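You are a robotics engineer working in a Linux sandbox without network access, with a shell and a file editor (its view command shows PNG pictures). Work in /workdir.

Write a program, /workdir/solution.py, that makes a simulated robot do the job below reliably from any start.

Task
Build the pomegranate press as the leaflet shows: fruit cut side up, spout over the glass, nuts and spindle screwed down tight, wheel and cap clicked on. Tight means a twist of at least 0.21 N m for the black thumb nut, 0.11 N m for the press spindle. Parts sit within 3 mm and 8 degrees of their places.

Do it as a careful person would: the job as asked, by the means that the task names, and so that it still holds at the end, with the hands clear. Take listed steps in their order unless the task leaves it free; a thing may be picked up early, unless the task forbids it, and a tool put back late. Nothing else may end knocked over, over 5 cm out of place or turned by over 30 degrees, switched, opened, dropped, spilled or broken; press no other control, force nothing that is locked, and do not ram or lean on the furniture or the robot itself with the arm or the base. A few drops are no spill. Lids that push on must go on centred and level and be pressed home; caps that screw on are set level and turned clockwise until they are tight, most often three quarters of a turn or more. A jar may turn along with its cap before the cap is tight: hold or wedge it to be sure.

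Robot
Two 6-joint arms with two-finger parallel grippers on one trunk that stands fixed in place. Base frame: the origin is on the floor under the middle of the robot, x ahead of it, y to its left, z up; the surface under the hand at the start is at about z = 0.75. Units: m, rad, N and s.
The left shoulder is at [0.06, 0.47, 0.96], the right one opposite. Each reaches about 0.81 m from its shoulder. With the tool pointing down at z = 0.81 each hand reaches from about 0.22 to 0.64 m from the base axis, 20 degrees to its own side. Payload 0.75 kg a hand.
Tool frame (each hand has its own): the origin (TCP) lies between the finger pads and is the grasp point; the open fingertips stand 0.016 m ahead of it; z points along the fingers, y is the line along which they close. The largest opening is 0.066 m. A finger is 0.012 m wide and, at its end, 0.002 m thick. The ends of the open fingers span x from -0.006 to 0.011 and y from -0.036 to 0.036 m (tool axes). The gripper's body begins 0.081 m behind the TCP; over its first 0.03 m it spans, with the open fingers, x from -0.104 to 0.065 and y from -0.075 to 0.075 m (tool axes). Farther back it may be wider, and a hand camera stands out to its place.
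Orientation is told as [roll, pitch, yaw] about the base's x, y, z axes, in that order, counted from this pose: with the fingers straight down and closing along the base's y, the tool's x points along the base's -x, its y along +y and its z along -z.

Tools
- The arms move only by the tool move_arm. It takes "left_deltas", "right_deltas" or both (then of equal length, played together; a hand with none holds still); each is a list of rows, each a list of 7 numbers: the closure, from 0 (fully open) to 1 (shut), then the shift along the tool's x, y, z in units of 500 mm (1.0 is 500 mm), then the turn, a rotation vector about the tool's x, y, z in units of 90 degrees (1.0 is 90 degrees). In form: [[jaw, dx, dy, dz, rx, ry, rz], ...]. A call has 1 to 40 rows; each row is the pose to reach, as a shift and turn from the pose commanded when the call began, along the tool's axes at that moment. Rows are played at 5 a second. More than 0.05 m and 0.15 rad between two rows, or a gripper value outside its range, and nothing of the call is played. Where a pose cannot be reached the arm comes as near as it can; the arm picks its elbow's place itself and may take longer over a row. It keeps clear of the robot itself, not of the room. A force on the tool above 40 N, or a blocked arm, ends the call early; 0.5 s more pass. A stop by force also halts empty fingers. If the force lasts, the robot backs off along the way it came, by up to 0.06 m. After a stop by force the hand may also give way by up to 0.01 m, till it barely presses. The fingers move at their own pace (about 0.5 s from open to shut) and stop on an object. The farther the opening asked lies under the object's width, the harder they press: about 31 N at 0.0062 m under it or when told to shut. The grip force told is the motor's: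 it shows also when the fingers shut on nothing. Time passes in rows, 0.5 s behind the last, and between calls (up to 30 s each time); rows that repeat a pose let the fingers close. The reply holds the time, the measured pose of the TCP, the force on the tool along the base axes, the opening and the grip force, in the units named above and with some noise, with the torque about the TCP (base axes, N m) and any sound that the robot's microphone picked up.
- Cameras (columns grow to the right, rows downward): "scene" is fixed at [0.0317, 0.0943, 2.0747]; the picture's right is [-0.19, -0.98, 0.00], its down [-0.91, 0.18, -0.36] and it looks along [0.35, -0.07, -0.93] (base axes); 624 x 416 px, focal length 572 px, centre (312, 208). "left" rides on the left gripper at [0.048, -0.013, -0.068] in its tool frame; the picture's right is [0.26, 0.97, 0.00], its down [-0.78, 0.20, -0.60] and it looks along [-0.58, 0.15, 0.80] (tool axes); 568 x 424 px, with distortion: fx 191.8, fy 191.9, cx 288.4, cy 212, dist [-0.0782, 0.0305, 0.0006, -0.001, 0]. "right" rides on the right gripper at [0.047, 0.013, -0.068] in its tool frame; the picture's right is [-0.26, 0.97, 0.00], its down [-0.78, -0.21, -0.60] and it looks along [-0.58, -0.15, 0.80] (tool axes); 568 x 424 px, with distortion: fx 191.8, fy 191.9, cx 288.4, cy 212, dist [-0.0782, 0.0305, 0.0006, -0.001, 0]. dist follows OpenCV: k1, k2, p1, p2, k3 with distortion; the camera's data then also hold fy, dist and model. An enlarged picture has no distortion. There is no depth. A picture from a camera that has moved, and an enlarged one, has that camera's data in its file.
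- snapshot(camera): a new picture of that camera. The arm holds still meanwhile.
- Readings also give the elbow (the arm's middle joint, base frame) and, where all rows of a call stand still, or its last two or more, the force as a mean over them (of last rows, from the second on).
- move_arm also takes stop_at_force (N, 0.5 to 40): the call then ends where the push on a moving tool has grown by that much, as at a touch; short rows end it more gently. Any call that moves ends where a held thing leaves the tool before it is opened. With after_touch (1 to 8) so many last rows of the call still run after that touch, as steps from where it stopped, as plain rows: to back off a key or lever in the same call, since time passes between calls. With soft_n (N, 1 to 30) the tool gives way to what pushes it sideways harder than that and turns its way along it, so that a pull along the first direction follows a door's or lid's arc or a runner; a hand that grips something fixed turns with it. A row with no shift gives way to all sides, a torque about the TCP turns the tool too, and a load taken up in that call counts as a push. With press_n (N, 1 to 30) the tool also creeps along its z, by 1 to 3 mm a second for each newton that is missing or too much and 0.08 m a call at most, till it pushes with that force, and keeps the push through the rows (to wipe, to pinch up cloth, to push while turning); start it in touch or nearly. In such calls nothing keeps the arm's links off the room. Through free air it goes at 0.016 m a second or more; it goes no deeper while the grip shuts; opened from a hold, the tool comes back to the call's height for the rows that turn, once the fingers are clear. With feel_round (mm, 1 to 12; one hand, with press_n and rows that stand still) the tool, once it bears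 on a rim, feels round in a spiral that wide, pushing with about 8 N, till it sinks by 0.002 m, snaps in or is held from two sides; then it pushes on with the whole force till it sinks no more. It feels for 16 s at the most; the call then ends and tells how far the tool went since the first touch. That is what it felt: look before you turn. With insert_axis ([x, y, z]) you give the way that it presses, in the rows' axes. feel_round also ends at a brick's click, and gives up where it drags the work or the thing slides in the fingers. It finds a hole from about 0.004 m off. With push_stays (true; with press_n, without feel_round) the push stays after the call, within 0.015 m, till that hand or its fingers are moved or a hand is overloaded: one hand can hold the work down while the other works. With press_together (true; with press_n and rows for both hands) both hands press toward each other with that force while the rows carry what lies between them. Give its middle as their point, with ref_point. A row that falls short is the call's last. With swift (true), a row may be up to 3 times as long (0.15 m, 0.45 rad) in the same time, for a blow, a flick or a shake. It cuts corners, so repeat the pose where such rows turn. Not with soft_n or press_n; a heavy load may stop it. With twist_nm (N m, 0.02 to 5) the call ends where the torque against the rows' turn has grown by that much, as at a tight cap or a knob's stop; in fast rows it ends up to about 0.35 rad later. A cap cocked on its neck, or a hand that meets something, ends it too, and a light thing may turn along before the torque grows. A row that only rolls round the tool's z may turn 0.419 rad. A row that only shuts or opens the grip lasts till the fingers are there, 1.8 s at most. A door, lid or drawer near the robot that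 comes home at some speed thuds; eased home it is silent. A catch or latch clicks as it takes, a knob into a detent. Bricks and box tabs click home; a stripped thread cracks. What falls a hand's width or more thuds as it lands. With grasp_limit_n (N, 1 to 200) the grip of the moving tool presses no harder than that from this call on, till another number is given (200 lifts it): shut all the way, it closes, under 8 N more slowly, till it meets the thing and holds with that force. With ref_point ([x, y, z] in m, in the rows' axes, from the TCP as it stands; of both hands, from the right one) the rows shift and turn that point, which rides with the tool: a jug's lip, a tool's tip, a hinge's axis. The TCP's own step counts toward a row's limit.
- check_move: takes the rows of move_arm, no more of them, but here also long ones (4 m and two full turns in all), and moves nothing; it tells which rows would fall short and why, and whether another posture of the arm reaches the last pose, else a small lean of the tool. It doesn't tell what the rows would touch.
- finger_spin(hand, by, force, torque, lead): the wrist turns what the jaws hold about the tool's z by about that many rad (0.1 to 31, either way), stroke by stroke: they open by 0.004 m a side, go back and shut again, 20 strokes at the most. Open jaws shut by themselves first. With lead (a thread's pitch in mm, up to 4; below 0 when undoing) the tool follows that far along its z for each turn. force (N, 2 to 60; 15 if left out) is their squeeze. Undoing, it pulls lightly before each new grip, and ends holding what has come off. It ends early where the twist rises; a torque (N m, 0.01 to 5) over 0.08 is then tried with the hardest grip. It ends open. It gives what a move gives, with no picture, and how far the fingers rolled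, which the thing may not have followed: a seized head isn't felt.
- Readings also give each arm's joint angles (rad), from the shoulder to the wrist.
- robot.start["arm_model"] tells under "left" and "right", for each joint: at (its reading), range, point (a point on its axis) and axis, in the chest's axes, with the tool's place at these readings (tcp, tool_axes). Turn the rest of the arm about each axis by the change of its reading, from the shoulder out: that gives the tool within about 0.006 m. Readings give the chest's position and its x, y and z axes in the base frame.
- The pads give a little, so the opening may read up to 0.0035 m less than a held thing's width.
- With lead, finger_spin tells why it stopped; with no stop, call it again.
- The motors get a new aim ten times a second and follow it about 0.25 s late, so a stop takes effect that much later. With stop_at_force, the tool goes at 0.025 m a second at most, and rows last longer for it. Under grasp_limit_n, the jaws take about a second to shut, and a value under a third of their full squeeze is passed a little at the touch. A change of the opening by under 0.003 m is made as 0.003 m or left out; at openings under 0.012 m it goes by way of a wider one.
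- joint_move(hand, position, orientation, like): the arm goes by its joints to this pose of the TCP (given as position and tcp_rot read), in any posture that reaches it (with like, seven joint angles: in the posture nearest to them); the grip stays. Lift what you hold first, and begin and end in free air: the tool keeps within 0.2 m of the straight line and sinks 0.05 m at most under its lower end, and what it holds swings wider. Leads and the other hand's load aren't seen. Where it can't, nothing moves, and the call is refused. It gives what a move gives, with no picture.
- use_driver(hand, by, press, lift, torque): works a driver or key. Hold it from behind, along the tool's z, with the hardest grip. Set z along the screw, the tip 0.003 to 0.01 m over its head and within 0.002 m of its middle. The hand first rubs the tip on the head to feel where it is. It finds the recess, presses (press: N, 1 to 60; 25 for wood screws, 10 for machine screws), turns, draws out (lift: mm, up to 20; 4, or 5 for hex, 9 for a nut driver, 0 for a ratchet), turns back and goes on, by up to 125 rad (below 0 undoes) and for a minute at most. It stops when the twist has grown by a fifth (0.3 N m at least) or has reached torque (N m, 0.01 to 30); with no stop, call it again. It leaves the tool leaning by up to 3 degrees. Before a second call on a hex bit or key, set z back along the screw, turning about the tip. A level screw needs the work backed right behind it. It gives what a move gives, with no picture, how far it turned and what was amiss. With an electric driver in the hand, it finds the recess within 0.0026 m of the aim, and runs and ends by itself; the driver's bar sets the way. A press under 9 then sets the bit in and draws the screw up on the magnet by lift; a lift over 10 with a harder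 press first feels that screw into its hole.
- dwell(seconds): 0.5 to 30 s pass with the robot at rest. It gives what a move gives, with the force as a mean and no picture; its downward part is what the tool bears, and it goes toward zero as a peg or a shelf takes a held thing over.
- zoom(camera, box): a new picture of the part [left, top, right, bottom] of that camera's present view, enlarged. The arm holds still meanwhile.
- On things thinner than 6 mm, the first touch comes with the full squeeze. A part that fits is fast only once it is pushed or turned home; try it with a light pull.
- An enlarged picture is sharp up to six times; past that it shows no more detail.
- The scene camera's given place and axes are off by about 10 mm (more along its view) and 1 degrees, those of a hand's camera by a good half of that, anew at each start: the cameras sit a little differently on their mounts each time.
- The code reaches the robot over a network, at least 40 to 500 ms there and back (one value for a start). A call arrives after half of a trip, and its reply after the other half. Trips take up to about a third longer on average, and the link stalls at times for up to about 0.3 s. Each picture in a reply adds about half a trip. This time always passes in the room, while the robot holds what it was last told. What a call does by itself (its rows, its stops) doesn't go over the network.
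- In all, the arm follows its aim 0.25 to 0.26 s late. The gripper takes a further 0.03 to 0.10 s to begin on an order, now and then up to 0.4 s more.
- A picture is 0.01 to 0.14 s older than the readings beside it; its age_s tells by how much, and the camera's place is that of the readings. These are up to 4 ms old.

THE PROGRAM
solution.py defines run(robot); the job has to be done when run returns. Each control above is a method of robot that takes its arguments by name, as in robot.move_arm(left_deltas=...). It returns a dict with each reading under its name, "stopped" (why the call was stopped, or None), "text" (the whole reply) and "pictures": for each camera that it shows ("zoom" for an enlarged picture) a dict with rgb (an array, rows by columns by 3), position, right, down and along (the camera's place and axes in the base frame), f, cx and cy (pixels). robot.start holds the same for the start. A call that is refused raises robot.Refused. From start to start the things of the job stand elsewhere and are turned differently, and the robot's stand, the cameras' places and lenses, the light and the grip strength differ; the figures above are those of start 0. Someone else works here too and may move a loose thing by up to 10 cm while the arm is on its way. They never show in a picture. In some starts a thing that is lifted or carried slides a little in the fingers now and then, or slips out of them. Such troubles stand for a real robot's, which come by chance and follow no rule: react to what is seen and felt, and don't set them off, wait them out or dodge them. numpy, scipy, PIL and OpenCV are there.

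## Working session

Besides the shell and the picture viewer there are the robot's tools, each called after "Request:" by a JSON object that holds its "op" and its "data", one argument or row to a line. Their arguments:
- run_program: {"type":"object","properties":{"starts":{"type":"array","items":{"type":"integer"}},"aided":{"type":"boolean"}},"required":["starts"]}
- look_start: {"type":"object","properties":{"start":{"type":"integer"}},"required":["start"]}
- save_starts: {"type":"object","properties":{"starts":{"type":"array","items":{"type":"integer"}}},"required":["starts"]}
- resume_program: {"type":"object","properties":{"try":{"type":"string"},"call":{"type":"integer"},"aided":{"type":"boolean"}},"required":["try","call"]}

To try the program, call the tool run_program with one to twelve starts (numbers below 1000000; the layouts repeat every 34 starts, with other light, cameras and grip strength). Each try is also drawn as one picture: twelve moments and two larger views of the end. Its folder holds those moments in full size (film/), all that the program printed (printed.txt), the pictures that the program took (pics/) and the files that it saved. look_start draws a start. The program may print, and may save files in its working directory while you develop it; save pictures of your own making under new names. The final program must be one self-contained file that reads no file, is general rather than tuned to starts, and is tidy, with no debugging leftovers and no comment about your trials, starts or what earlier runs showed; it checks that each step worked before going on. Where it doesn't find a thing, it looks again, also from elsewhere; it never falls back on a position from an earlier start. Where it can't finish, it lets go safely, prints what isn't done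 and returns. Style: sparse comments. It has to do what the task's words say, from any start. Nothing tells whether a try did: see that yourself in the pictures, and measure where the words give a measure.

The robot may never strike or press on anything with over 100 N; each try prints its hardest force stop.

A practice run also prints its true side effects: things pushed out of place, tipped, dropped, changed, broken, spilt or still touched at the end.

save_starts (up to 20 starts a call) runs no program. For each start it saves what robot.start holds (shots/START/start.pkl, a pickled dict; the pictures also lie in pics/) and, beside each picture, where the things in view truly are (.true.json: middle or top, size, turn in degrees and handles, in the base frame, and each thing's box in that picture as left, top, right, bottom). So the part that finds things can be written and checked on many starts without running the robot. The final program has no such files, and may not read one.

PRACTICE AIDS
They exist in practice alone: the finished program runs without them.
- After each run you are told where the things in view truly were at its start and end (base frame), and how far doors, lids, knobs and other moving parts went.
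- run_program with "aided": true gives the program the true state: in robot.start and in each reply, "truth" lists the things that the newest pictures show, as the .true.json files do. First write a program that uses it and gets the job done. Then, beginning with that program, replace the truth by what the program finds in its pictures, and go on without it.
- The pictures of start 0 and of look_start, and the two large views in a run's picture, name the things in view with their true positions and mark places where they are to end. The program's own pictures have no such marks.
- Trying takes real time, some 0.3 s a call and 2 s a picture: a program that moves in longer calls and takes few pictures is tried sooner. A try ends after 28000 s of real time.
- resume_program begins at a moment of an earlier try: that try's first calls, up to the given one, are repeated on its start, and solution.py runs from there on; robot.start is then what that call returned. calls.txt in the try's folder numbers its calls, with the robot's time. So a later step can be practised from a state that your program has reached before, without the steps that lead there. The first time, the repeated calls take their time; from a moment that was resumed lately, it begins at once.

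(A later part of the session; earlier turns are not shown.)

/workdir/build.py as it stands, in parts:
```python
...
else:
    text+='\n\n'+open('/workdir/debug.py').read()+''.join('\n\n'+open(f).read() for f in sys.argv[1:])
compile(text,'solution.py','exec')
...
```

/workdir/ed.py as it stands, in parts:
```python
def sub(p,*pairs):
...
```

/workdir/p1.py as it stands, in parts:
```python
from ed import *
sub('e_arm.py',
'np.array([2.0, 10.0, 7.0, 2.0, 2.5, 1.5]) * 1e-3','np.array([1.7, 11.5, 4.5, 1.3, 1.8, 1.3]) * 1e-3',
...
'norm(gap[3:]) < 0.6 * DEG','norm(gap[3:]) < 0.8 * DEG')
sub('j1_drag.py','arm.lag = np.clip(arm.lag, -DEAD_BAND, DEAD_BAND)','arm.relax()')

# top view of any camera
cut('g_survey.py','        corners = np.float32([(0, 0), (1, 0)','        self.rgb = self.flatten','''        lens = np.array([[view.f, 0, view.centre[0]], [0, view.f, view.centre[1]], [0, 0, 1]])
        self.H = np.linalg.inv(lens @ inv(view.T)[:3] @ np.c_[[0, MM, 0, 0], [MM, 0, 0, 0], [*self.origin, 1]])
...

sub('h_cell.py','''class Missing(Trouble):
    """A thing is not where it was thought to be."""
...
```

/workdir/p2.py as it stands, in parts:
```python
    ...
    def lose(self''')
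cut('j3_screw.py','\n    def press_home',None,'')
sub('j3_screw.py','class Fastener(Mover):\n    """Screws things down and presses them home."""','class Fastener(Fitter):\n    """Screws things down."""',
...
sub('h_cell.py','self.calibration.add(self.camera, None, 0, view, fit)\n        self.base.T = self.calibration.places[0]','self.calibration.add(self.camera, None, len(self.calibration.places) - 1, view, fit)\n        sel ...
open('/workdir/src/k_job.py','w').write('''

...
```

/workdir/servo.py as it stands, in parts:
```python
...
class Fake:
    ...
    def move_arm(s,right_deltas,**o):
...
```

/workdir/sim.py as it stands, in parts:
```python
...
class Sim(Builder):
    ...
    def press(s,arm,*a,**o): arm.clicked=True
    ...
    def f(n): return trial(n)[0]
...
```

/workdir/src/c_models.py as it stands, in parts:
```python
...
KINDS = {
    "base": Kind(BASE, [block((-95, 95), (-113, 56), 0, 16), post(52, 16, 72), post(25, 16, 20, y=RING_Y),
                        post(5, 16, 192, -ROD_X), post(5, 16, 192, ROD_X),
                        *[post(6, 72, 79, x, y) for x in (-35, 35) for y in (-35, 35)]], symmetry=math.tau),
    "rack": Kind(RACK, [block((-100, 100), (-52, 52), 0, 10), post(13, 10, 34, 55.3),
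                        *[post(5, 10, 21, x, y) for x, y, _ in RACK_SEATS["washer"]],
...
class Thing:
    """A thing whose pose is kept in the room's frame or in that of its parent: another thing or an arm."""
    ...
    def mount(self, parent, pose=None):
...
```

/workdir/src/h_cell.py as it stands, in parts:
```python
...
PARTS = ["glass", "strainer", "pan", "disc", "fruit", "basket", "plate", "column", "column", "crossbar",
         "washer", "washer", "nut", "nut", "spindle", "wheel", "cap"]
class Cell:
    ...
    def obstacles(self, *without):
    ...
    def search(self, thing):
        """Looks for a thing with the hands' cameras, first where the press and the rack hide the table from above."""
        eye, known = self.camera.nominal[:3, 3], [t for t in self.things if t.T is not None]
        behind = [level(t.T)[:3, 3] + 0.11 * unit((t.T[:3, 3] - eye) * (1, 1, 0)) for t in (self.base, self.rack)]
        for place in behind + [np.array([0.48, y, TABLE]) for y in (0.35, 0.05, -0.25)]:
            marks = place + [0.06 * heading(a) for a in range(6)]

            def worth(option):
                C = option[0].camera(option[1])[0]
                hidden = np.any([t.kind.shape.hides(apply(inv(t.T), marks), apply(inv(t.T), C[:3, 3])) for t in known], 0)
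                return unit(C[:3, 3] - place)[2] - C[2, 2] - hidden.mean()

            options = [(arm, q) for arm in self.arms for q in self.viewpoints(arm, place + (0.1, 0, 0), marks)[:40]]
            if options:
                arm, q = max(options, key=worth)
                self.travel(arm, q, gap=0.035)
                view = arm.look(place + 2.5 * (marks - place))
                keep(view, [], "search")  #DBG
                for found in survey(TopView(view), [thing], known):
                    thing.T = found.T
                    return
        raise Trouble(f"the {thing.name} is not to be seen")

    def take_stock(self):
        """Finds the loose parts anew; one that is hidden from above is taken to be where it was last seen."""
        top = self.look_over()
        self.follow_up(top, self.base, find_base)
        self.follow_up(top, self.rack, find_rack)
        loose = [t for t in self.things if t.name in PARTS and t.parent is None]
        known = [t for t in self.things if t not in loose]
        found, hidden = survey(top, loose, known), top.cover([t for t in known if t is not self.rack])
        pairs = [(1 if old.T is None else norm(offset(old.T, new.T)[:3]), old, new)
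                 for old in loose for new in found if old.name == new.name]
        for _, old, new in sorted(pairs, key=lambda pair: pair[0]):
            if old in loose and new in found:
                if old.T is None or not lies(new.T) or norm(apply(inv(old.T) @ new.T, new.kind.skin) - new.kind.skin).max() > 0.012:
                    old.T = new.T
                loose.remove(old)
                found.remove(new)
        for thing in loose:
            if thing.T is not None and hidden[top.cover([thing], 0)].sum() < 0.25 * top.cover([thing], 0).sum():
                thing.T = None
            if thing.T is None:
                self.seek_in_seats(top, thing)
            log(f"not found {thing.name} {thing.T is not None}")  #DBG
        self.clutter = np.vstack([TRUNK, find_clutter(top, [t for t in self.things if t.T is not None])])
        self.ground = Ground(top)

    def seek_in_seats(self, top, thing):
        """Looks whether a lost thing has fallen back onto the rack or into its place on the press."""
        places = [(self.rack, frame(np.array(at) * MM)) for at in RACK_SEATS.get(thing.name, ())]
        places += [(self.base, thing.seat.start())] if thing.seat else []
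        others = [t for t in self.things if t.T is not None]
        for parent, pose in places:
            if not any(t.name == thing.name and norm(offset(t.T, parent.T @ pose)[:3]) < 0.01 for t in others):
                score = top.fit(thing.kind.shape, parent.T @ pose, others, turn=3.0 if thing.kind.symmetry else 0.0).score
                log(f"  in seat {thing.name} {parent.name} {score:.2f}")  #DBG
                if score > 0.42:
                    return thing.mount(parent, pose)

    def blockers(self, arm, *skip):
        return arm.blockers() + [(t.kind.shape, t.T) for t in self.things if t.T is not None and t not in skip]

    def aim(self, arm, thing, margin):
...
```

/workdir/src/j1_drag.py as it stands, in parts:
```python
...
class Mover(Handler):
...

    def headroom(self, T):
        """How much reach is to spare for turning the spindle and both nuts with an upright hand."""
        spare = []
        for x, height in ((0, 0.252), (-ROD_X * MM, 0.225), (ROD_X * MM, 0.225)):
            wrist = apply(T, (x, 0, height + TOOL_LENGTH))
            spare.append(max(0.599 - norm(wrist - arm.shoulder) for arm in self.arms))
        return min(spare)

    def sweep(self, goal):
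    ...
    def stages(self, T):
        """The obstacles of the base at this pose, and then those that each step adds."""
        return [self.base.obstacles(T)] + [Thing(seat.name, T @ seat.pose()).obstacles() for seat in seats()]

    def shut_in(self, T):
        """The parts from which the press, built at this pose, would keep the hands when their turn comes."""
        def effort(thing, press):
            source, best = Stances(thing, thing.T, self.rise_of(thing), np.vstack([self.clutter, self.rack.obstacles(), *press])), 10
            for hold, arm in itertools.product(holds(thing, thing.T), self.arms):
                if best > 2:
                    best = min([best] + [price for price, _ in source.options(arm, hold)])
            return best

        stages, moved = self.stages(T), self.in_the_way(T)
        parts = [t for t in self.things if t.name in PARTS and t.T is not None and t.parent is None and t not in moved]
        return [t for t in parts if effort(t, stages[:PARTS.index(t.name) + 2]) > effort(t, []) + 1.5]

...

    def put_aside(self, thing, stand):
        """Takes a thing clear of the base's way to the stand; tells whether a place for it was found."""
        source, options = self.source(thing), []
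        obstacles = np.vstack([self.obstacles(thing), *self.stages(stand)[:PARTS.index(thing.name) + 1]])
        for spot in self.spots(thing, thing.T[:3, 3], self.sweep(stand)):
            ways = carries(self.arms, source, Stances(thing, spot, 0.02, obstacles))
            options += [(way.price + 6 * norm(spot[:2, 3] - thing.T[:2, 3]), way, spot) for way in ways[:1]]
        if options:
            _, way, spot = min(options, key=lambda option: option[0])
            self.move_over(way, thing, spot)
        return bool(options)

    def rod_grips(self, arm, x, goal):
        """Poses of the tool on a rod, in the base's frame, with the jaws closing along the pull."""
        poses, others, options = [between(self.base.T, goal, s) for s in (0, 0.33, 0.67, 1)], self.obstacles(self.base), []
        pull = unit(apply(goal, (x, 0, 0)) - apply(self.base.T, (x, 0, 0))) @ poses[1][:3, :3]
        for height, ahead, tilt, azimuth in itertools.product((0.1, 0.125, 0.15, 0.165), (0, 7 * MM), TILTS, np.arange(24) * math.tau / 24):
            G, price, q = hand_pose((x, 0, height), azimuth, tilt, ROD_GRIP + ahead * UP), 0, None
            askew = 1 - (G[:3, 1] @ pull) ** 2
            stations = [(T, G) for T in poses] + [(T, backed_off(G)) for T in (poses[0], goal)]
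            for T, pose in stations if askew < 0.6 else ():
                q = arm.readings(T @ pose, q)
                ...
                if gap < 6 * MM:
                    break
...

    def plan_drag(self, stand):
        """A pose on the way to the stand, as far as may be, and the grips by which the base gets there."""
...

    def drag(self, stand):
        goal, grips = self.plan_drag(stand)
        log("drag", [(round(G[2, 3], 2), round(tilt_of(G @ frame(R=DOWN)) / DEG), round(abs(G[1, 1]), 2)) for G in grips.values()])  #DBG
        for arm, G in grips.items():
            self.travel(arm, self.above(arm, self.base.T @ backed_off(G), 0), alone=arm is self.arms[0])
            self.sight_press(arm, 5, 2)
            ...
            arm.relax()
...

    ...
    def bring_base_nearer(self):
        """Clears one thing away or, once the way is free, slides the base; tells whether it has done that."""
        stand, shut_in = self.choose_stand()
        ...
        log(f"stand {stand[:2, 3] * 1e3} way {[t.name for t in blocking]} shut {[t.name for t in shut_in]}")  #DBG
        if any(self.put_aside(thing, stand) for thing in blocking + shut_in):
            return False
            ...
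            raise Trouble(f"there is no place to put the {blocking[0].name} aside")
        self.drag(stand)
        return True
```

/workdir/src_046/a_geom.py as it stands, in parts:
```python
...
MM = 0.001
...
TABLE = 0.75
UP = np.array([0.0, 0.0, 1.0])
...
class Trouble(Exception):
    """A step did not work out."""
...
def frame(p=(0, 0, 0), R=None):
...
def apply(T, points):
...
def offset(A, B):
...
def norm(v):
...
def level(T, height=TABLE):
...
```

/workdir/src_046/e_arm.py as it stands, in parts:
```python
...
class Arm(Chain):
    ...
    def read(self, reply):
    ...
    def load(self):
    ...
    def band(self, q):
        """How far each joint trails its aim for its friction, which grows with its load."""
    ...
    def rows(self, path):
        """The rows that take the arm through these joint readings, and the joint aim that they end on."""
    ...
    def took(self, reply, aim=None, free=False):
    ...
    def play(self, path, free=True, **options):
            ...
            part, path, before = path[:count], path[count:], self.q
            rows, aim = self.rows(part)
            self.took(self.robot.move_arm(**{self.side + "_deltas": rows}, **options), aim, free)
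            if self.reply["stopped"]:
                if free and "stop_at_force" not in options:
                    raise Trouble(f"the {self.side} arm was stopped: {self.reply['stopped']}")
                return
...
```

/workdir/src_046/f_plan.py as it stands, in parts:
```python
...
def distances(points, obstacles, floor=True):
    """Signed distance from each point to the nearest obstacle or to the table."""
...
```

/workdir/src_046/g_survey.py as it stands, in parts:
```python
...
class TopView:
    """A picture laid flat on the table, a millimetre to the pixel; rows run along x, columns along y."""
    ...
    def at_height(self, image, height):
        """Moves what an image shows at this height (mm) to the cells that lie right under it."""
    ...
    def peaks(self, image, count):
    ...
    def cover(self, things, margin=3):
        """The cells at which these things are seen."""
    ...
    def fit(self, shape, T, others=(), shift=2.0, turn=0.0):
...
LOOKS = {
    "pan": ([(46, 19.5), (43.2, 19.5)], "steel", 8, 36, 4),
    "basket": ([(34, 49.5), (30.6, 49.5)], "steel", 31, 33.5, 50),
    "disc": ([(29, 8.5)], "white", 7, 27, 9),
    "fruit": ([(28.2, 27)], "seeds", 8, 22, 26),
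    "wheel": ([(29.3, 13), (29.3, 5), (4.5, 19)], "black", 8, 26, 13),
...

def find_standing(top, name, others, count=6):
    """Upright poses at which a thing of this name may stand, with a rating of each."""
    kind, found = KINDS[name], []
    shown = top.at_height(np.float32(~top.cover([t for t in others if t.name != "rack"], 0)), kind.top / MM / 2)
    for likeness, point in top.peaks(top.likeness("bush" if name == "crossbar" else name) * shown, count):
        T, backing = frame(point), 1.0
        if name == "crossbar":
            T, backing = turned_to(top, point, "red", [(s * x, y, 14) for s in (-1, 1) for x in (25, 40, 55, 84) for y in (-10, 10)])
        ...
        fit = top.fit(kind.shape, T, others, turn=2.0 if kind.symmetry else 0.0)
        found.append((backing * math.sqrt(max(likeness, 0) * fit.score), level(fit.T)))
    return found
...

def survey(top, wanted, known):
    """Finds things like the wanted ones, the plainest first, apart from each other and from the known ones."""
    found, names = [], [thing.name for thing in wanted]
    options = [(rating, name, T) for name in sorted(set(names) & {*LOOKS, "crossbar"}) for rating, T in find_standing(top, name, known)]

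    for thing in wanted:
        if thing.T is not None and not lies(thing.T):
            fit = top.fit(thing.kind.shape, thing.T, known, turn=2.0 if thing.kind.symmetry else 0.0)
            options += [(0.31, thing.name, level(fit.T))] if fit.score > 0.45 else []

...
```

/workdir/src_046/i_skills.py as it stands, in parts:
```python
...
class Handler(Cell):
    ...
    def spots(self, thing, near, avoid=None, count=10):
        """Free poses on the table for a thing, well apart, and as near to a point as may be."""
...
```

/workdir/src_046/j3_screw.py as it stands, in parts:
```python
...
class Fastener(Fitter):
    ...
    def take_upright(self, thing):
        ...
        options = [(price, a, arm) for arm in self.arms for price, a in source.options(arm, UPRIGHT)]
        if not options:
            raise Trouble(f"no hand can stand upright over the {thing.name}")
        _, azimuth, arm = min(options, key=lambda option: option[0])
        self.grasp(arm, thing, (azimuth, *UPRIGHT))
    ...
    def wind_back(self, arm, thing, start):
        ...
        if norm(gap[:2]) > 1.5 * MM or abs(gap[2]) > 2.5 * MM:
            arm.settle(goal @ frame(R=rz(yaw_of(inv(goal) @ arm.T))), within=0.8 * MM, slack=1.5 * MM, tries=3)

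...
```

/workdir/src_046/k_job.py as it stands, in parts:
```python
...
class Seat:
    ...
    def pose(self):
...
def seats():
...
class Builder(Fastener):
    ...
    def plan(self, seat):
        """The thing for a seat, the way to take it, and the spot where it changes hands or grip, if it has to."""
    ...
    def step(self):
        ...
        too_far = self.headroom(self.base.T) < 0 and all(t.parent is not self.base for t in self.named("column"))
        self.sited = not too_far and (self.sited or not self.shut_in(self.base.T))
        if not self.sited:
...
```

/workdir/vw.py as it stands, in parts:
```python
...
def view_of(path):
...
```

```bash
cd /workdir && export OMP_NUM_THREADS=1 OPENBLAS_NUM_THREADS=1 && python - <<'E'
exec(open('ed.py').read())
sub('j1_drag.py','''    def drag(self, stand):
        goal, grips = self.plan_drag(stand)
''','''    def drag(self, goal, grips):
''','''slides the base; tells whether it has done that."""''','''slides the base; tells whether that has gone all the way."""''',
'''        if any(self.put_aside(thing, stand) for thing in blocking + shut_in):''','''        if any(self.put_aside(thing, stand, self.sweep(stand)) for thing in blocking + shut_in):''',
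'''        self.drag(stand)
        return True
''','''        goal, grips = self.plan_drag(stand)
        self.drag(goal, grips)
        return norm(offset(goal, stand)) < 1 * MM
''','''    def put_aside(self, thing, stand):
        """Takes a thing clear of the base's way to the stand; tells whether a place for it was found."""''','''    def put_aside(self, thing, stand, zone):
        """Takes a thing out of a zone, to where the press on its stand leaves it in reach; tells whether it found a place."""''',
'''self.spots(thing, thing.T[:3, 3], self.sweep(stand)):''','''self.spots(thing, thing.T[:3, 3], zone):''',
'''    def rod_grips(self''','''    def clear_round(self, thing):
        """Takes away the nearest of the loose parts that crowd a thing; tells whether there was one."""
        zone = np.array([[*thing.T[:2, 3], 0, 0, thing.kind.radius + 0.05, 0, 0, 2, 1, 0]])
        gaps = {t: distances(apply(t.T, t.kind.skin), zone, False).min() for t in self.loose_parts() if t is not thing}
        return any(self.put_aside(t, self.base.T, zone) for t in sorted(gaps, key=gaps.get) if gaps[t] < 0)

    def rod_grips(self''',
'''        parts = [t for t in self.things if t.name in PARTS and t.T is not None and t.parent is None and t not in moved]
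''','''        parts = [t for t in self.loose_parts() if t not in moved]
''','''    def headroom(self''','''    def loose_parts(self):
        return [t for t in self.things if t.name in PARTS and t.T is not None and t.parent is None]

    def headroom(self''')
sub('k_job.py','''        if not options:
            raise Trouble(f"no way''','''        if not options:
            any(self.clear_round(thing) for thing in ends if thing.parent is None)
            raise Trouble(f"no way''',
'''(self.sited or not self.shut_in(self.base.T))''','''(self.sited or self.to_do[0].setbacks > 2 or not self.shut_in(self.base.T))''')
sub('g_survey.py','''def find_standing(top, name, others, count=6):
    """Upright poses at which a thing of this name may stand, with a rating of each."""
    kind, found = KINDS[name], []
    shown = top.at_height(np.float32(~top.cover([t for t in others if t.name != "rack"], 0)), kind.top / MM / 2)
    for likeness, point in top.peaks(top.likeness("bush" if name == "crossbar" else name) * shown, count):
        T, backing = frame(point), 1.0
''','''def find_standing(top, name, others, deck):
    """Upright poses at which a thing of this name may stand, on the table or on a deck's board, with a rating of each."""
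    kind, found, floor = KINDS[name], [], 0 if deck is None else deck.kind.room[0, 7]
    shown = top.at_height(np.float32(~top.cover([t for t in others if t.name != "rack" and t is not deck], 0)), kind.top / MM / 2)
    for likeness, point in top.peaks(top.at_height(top.likeness("bush" if name == "crossbar" else name) * shown, floor / MM), 6):
        if deck is not None and distances(point[None] + floor / 2 * UP, deck.obstacles()[:1])[0] > 0:
            continue
        point = point + floor * UP
        T, backing = frame(point), 1.0
''','''fit.score), level(fit.T)))''','''fit.score), level(fit.T, point[2])))''',
'def survey(top, wanted, known):','def survey(top, wanted, known, deck=None):','''    options = [(rating, name, T) for name in sorted(set(names) & {*LOOKS, "crossbar"}) for rating, T in find_standing(top, name, known)]

''','''    options = [(rating, name, T) for name in sorted(set(names) & {*LOOKS, "crossbar"})
               for rating, T in find_standing(top, name, known, deck)]
''','[(0.31, thing.name, level(fit.T))]','[(0.31, thing.name, level(fit.T, thing.T[2, 3]))]')
sub('h_cell.py','self.seek_in_seats(top, thing)','self.seek_aloft(top, thing)','''    def seek_in_seats(self, top, thing):
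        """Looks whether a lost thing has fallen back onto the rack or into its place on the press."""''','''    def seek_aloft(self, top, thing):
        """Looks whether a lost thing has fallen into one of its seats, or onto the board of the base or the rack."""''',
'''                    return thing.mount(parent, pose)
''','''                    return thing.mount(parent, pose)
        for deck in (self.rack, self.base):
            for found in survey(top, [Thing(thing.name)], others, deck):
                thing.T = found.T
''','''                for found in survey(TopView(view), [thing], known):
                    thing.T = found.T
                    return
''','''                top = TopView(view)
                for found in survey(top, [thing], known) or survey(top, [thing], known, self.base):
                    thing.T = found.T
                    return
''')
sub('j3_screw.py','within=0.8 * MM, slack=1.5 * MM, tries=3)','within=0.8 * MM, slack=2 * MM, tries=6)')
E
cat > t.py <<'E'
exec(open('vw.py').read())
c=load('046_start24',961)
c.move_over=lambda w,t,s: print('move',t.name,w.price,s[:2,3]*1e3)
try: c.plan(c.to_do[0])
except Trouble as e: print(e)
# false positives on the decks
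for run in sorted(glob.glob('runs/046_*'))[::2]:
    st=sorted(int(f.split('state')[1][:-4]) for f in glob.glob(run+'/state*.pkl'))
    ov=sorted(glob.glob(run+'/k/*_over.pkl'))[1:]
    for i in (6,14):
        if i>=len(st)-1: continue
        c=load(run[5:],st[i]); top=TopView(view_of(ov[i])); others=[t for t in c.things if t.T is not None]
        o=[(round(float(r),2),n,d.name) for n in sorted(set(PARTS)-{'spindle'}) for d in (c.base,c.rack) for r,T in find_standing(top,n,others,d) if distances(apply(T, KINDS[n].skin * (0.7, 0.7, 0) + (0, 0, 0.008)), c.obstacles()).min() > 0]
        print(run,st[i],sorted(o)[::-1][:3])
E
python t.py; sed -n 70,90p sim.py; (python sim.py 49 > t0.txt & python sim.py 53 > t1.txt; wait; cat t0.txt t1.txt | cut -c1-420)
```

```text
move nut 1.4951339178328051 [ 460. -108.]
no way is found to bring the washer to its place
runs/046_start17 297 [(0.16, 'washer', 'rack'), (0.16, 'cap', 'base'), (0.16, 'cap', 'base')]
runs/046_start17 621 [(0.18, 'fruit', 'base'), (0.17, 'fruit', 'base'), (0.17, 'cap', 'base')]
runs/046_start21 324 [(0.15, 'cap', 'base'), (0.14, 'washer', 'rack'), (0.14, 'washer', 'rack')]
runs/046_start21 832 [(0.17, 'cap', 'base'), (0.16, 'washer', 'rack'), (0.15, 'fruit', 'base')]
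runs/046_start23 266 [(0.18, 'cap', 'base'), (0.18, 'cap', 'base'), (0.17, 'washer', 'rack')]
runs/046_start23 585 [(0.25, 'washer', 'rack'), (0.21, 'washer', 'rack'), (0.19, 'cap', 'base')]
runs/046_start25 303 [(0.15, 'fruit', 'base'), (0.15, 'cap', 'base'), (0.15, 'cap', 'base')]
runs/046_start25 753 [(0.16, 'cap', 'base'), (0.15, 'fruit', 'base'), (0.14, 'fruit', 'base')]
runs/046_start40 316 [(0.17, 'washer', 'rack'), (0.17, 'washer', 'rack'), (0.16, 'fruit', 'base')]
runs/046_start40 698 [(0.21, 'washer', 'rack'), (0.17, 'washer', 'rack'), (0.17, 'fruit', 'base')]
runs/046_start49 324 [(0.18, 'washer', 'rack'), (0.17, 'washer', 'rack'), (0.17, 'cap', 'base')]
runs/046_start49 725 [(0.22, 'washer', 'rack'), (0.2, 'washer', 'rack'), (0.2, 'cap', 'base')]
    return out.rstrip(),c
if __name__=='__main__':
    from multiprocessing import Pool
    def f(n): return trial(n)[0]
    ns=[int(a) for a in sys.argv[1:]] or [0,1,3,5,6,7,10,12,13,15,16,17,19]
    for o in Pool(2).imap(f,ns): print(o,flush=True)
53 54s ['[370. -24.] '] ['drag [((0.1), 41, (1.0)), ((0.13), 22, (1.0))]'] glasL0 nutR0 nutL-12 glasL0 straL-12 panL-12 discL0 fruiL-12 baskL0 platL-12 coluR-32 coluR-12 crosR0 washR-22 washR0 nutL-12 nutR0 spinR-42 spinR-60 wheeR-12 capR-32 V.90 .71 .25 .53 .44 .68 .64 .81 .89 .89 .76 .82 .81 .89 .77 .56 .79multiprocessing.pool.RemoteTraceback: 
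"""
Traceback (most recent call last):
  File "/workdir/sim.py", line 73, in f
    def f(n): return trial(n)[0]
                     ~~~~~^^^
  File "/workdir/sim.py", line 63, in trial
    LOG.clear(); t0=time.time(); c=Sim(R); c.setup(n); err=''
                                           ~~~~~~~^^^
  File "/workdir/sim.py", line 39, in setup
    tr=[t for t in json.load(open(f'/workdir/shots/{n}/pics/000_scene.true.json'))['things'] if 'spindle' in t['name']][0]
                             ~~~~^^^^^^^^^^^^^^^^^^^^^^^^^^^^^^^^^^^^^^^^^^^^^^^^
FileNotFoundError: [Errno 2] No such file or directory: '/workdir/shots/49/pics/000_scene.true.json'
"""

The above exception was the direct cause of the following exception:

Traceback (most recent call last):
  File "/workdir/sim.py", line 75, in <module>
    for o in Pool(2).imap(f,ns): print(o,flush=True)
             ~~~~~~~~~~~~^^^^^^
FileNotFoundError: [Errno 2] No such file or directory: '/workdir/shots/49/pics/000_scene.true.json'
```

```bash
cd /workdir && export OMP_NUM_THREADS=1 OPENBLAS_NUM_THREADS=1 && sed -i 's#shots/{n}/pics#shots/{n%34}/pics#' sim.py && python - <<'E'
exec(open('ed.py').read())
sub('e_arm.py','''            rows, aim = self.rows(part)
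            self.took(self.robot.move_arm(**{self.side + "_deltas": rows}, **options), aim, free)
''','''            rows, aim = self.rows(part)
            lag = self.lag.copy()  #DBG
            self.took(self.robot.move_arm(**{self.side + "_deltas": rows}, **options), aim, free)
            moved(self, count, free, before, lag, part, aim)  #DBG
''')
open('debug.py','a').write('''def moved(arm, count, free, before, lag, part, aim):
    with open('moves.txt', 'a') as f: print(arm.sign, count, int(free), int(arm.held is not None), *np.round(np.r_[before, lag, part[-1], aim, arm.q, arm.band(arm.q), part[max(-6, -count)]], 5), file=f)
''')
E
python sim.py 49 | cut -c1-500; python build.py m_run.py; cat stop.txt; rm -rf src_049; cp -r src src_049
```

```text
49 64s ['[378. 192.] '] ['drag [((0.1), 32, (1.0)), ((0.16), 60, (0.87))]'] discL0 capL0 glasL-12 straL-22 panL0 discL0 fruiL0 baskL0 platL-12 coluL-22 coluL-32 crosL-22 washL-12 washL-22 nutL-12 nutL-41 spinR110 spinL-60 wheeL-22 capL0 V.88 .70 .19 .51 .53 .67 .66 .89 .86 .84 .83 .79 .82 .75 .78 .64 .84
2779 lines
none
```

```bash
cd /workdir && export OMP_NUM_THREADS=1 OPENBLAS_NUM_THREADS=1 && python - <<'E'
exec(open('ed.py').read())
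sub('j1_drag.py','''        """The obstacles of the base at this pose, and then those that each step adds."""
        return [self.base.obstacles(T)] + [Thing(seat.name, T @ seat.pose()).obstacles() for seat in seats()]
''','''        """The obstacles of the base at this pose, and then those that each step adds; the tall ones with a margin."""
        stages = [self.base.obstacles(T)] + [Thing(seat.name, T @ seat.pose()).obstacles() for seat in seats()]
        for rows in stages:
            rows[rows[:, 7] > TABLE + 0.1, 4] += 7 * MM
        return stages
''')
E
python sim.py 49 20 21 22 | cut -c1-400; python build.py m_run.py; rm -rf src_049; cp -r src src_049
```

```text
49 71s ['[378. 192.] '] ['drag [((0.1), 32, (1.0)), ((0.16), 60, (0.87))]'] discL0 capL0 glasL-12 straL-22 panL0 discL0 fruiL0 baskL0 platL-12 coluL-22 coluL-32 crosL-22 washL-12 washL-22 nutL-12 nutL-41 spinR110 spinL-60 wheeL-22 capL-12 V.88 .70 .19 .51 .53 .67 .66 .89 .86 .84 .83 .79 .82 .75 .78 .64 .81
20 80s ['[362. 112.] '] ['drag [((0.1), 60, (0.5)), ((0.1), 72, (0.26))]'] nutL0 wheeR-12 capL0 glasL0 straR-12 panL22 discL0 fruiL-12 baskL0 platL0 coluR-32 coluR-50 crosR-32 washR-32 washR-12 washL-22 nutL0 nutL0 spinR-50 wheeL-12 capL0 V.90 .67 .25 .48 .46 .68 .58 .81 .44 .81 .77 .79 .82 .89 .78 .80 .85
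21 67s ['[378.  40.] '] ['drag [((0.1), 32, (0.97)), ((0.15), 41, (0.97))]'] nutL0 capR-12 straL0 glasL0 straL0 panL0 discL0 fruiL0 baskL-12 platL0 coluR-41 coluR-22 crosR-22 washR-32 washR-12 nutL0 nutR0 spinR-42 spinR-50 wheeR-22 capR-22 V.90 .71 .19 .53 .53 .64 .57 .86 .89 .84 .73 .83 .89 .82 .77 .63 .80
22 60s ['[330. -16.] '] ['drag [((0.1), 32, (0.97)), ((0.13), 22, (0.97))]'] glasR0 straL0 glasR0 straL0 panL-12 discL0 fruiL0 baskL0 platL-12 coluR-22 coluR0 crosR0 washR-12 washR0 nutR-12 nutR-22 spinR-110 spinL-41 wheeR-12 capL-12 V.89 .76 .25 .46 .51 .68 .55 .89 .89 .89 .80 .82 .81 .81 .74 .62 .78
2782 lines
```

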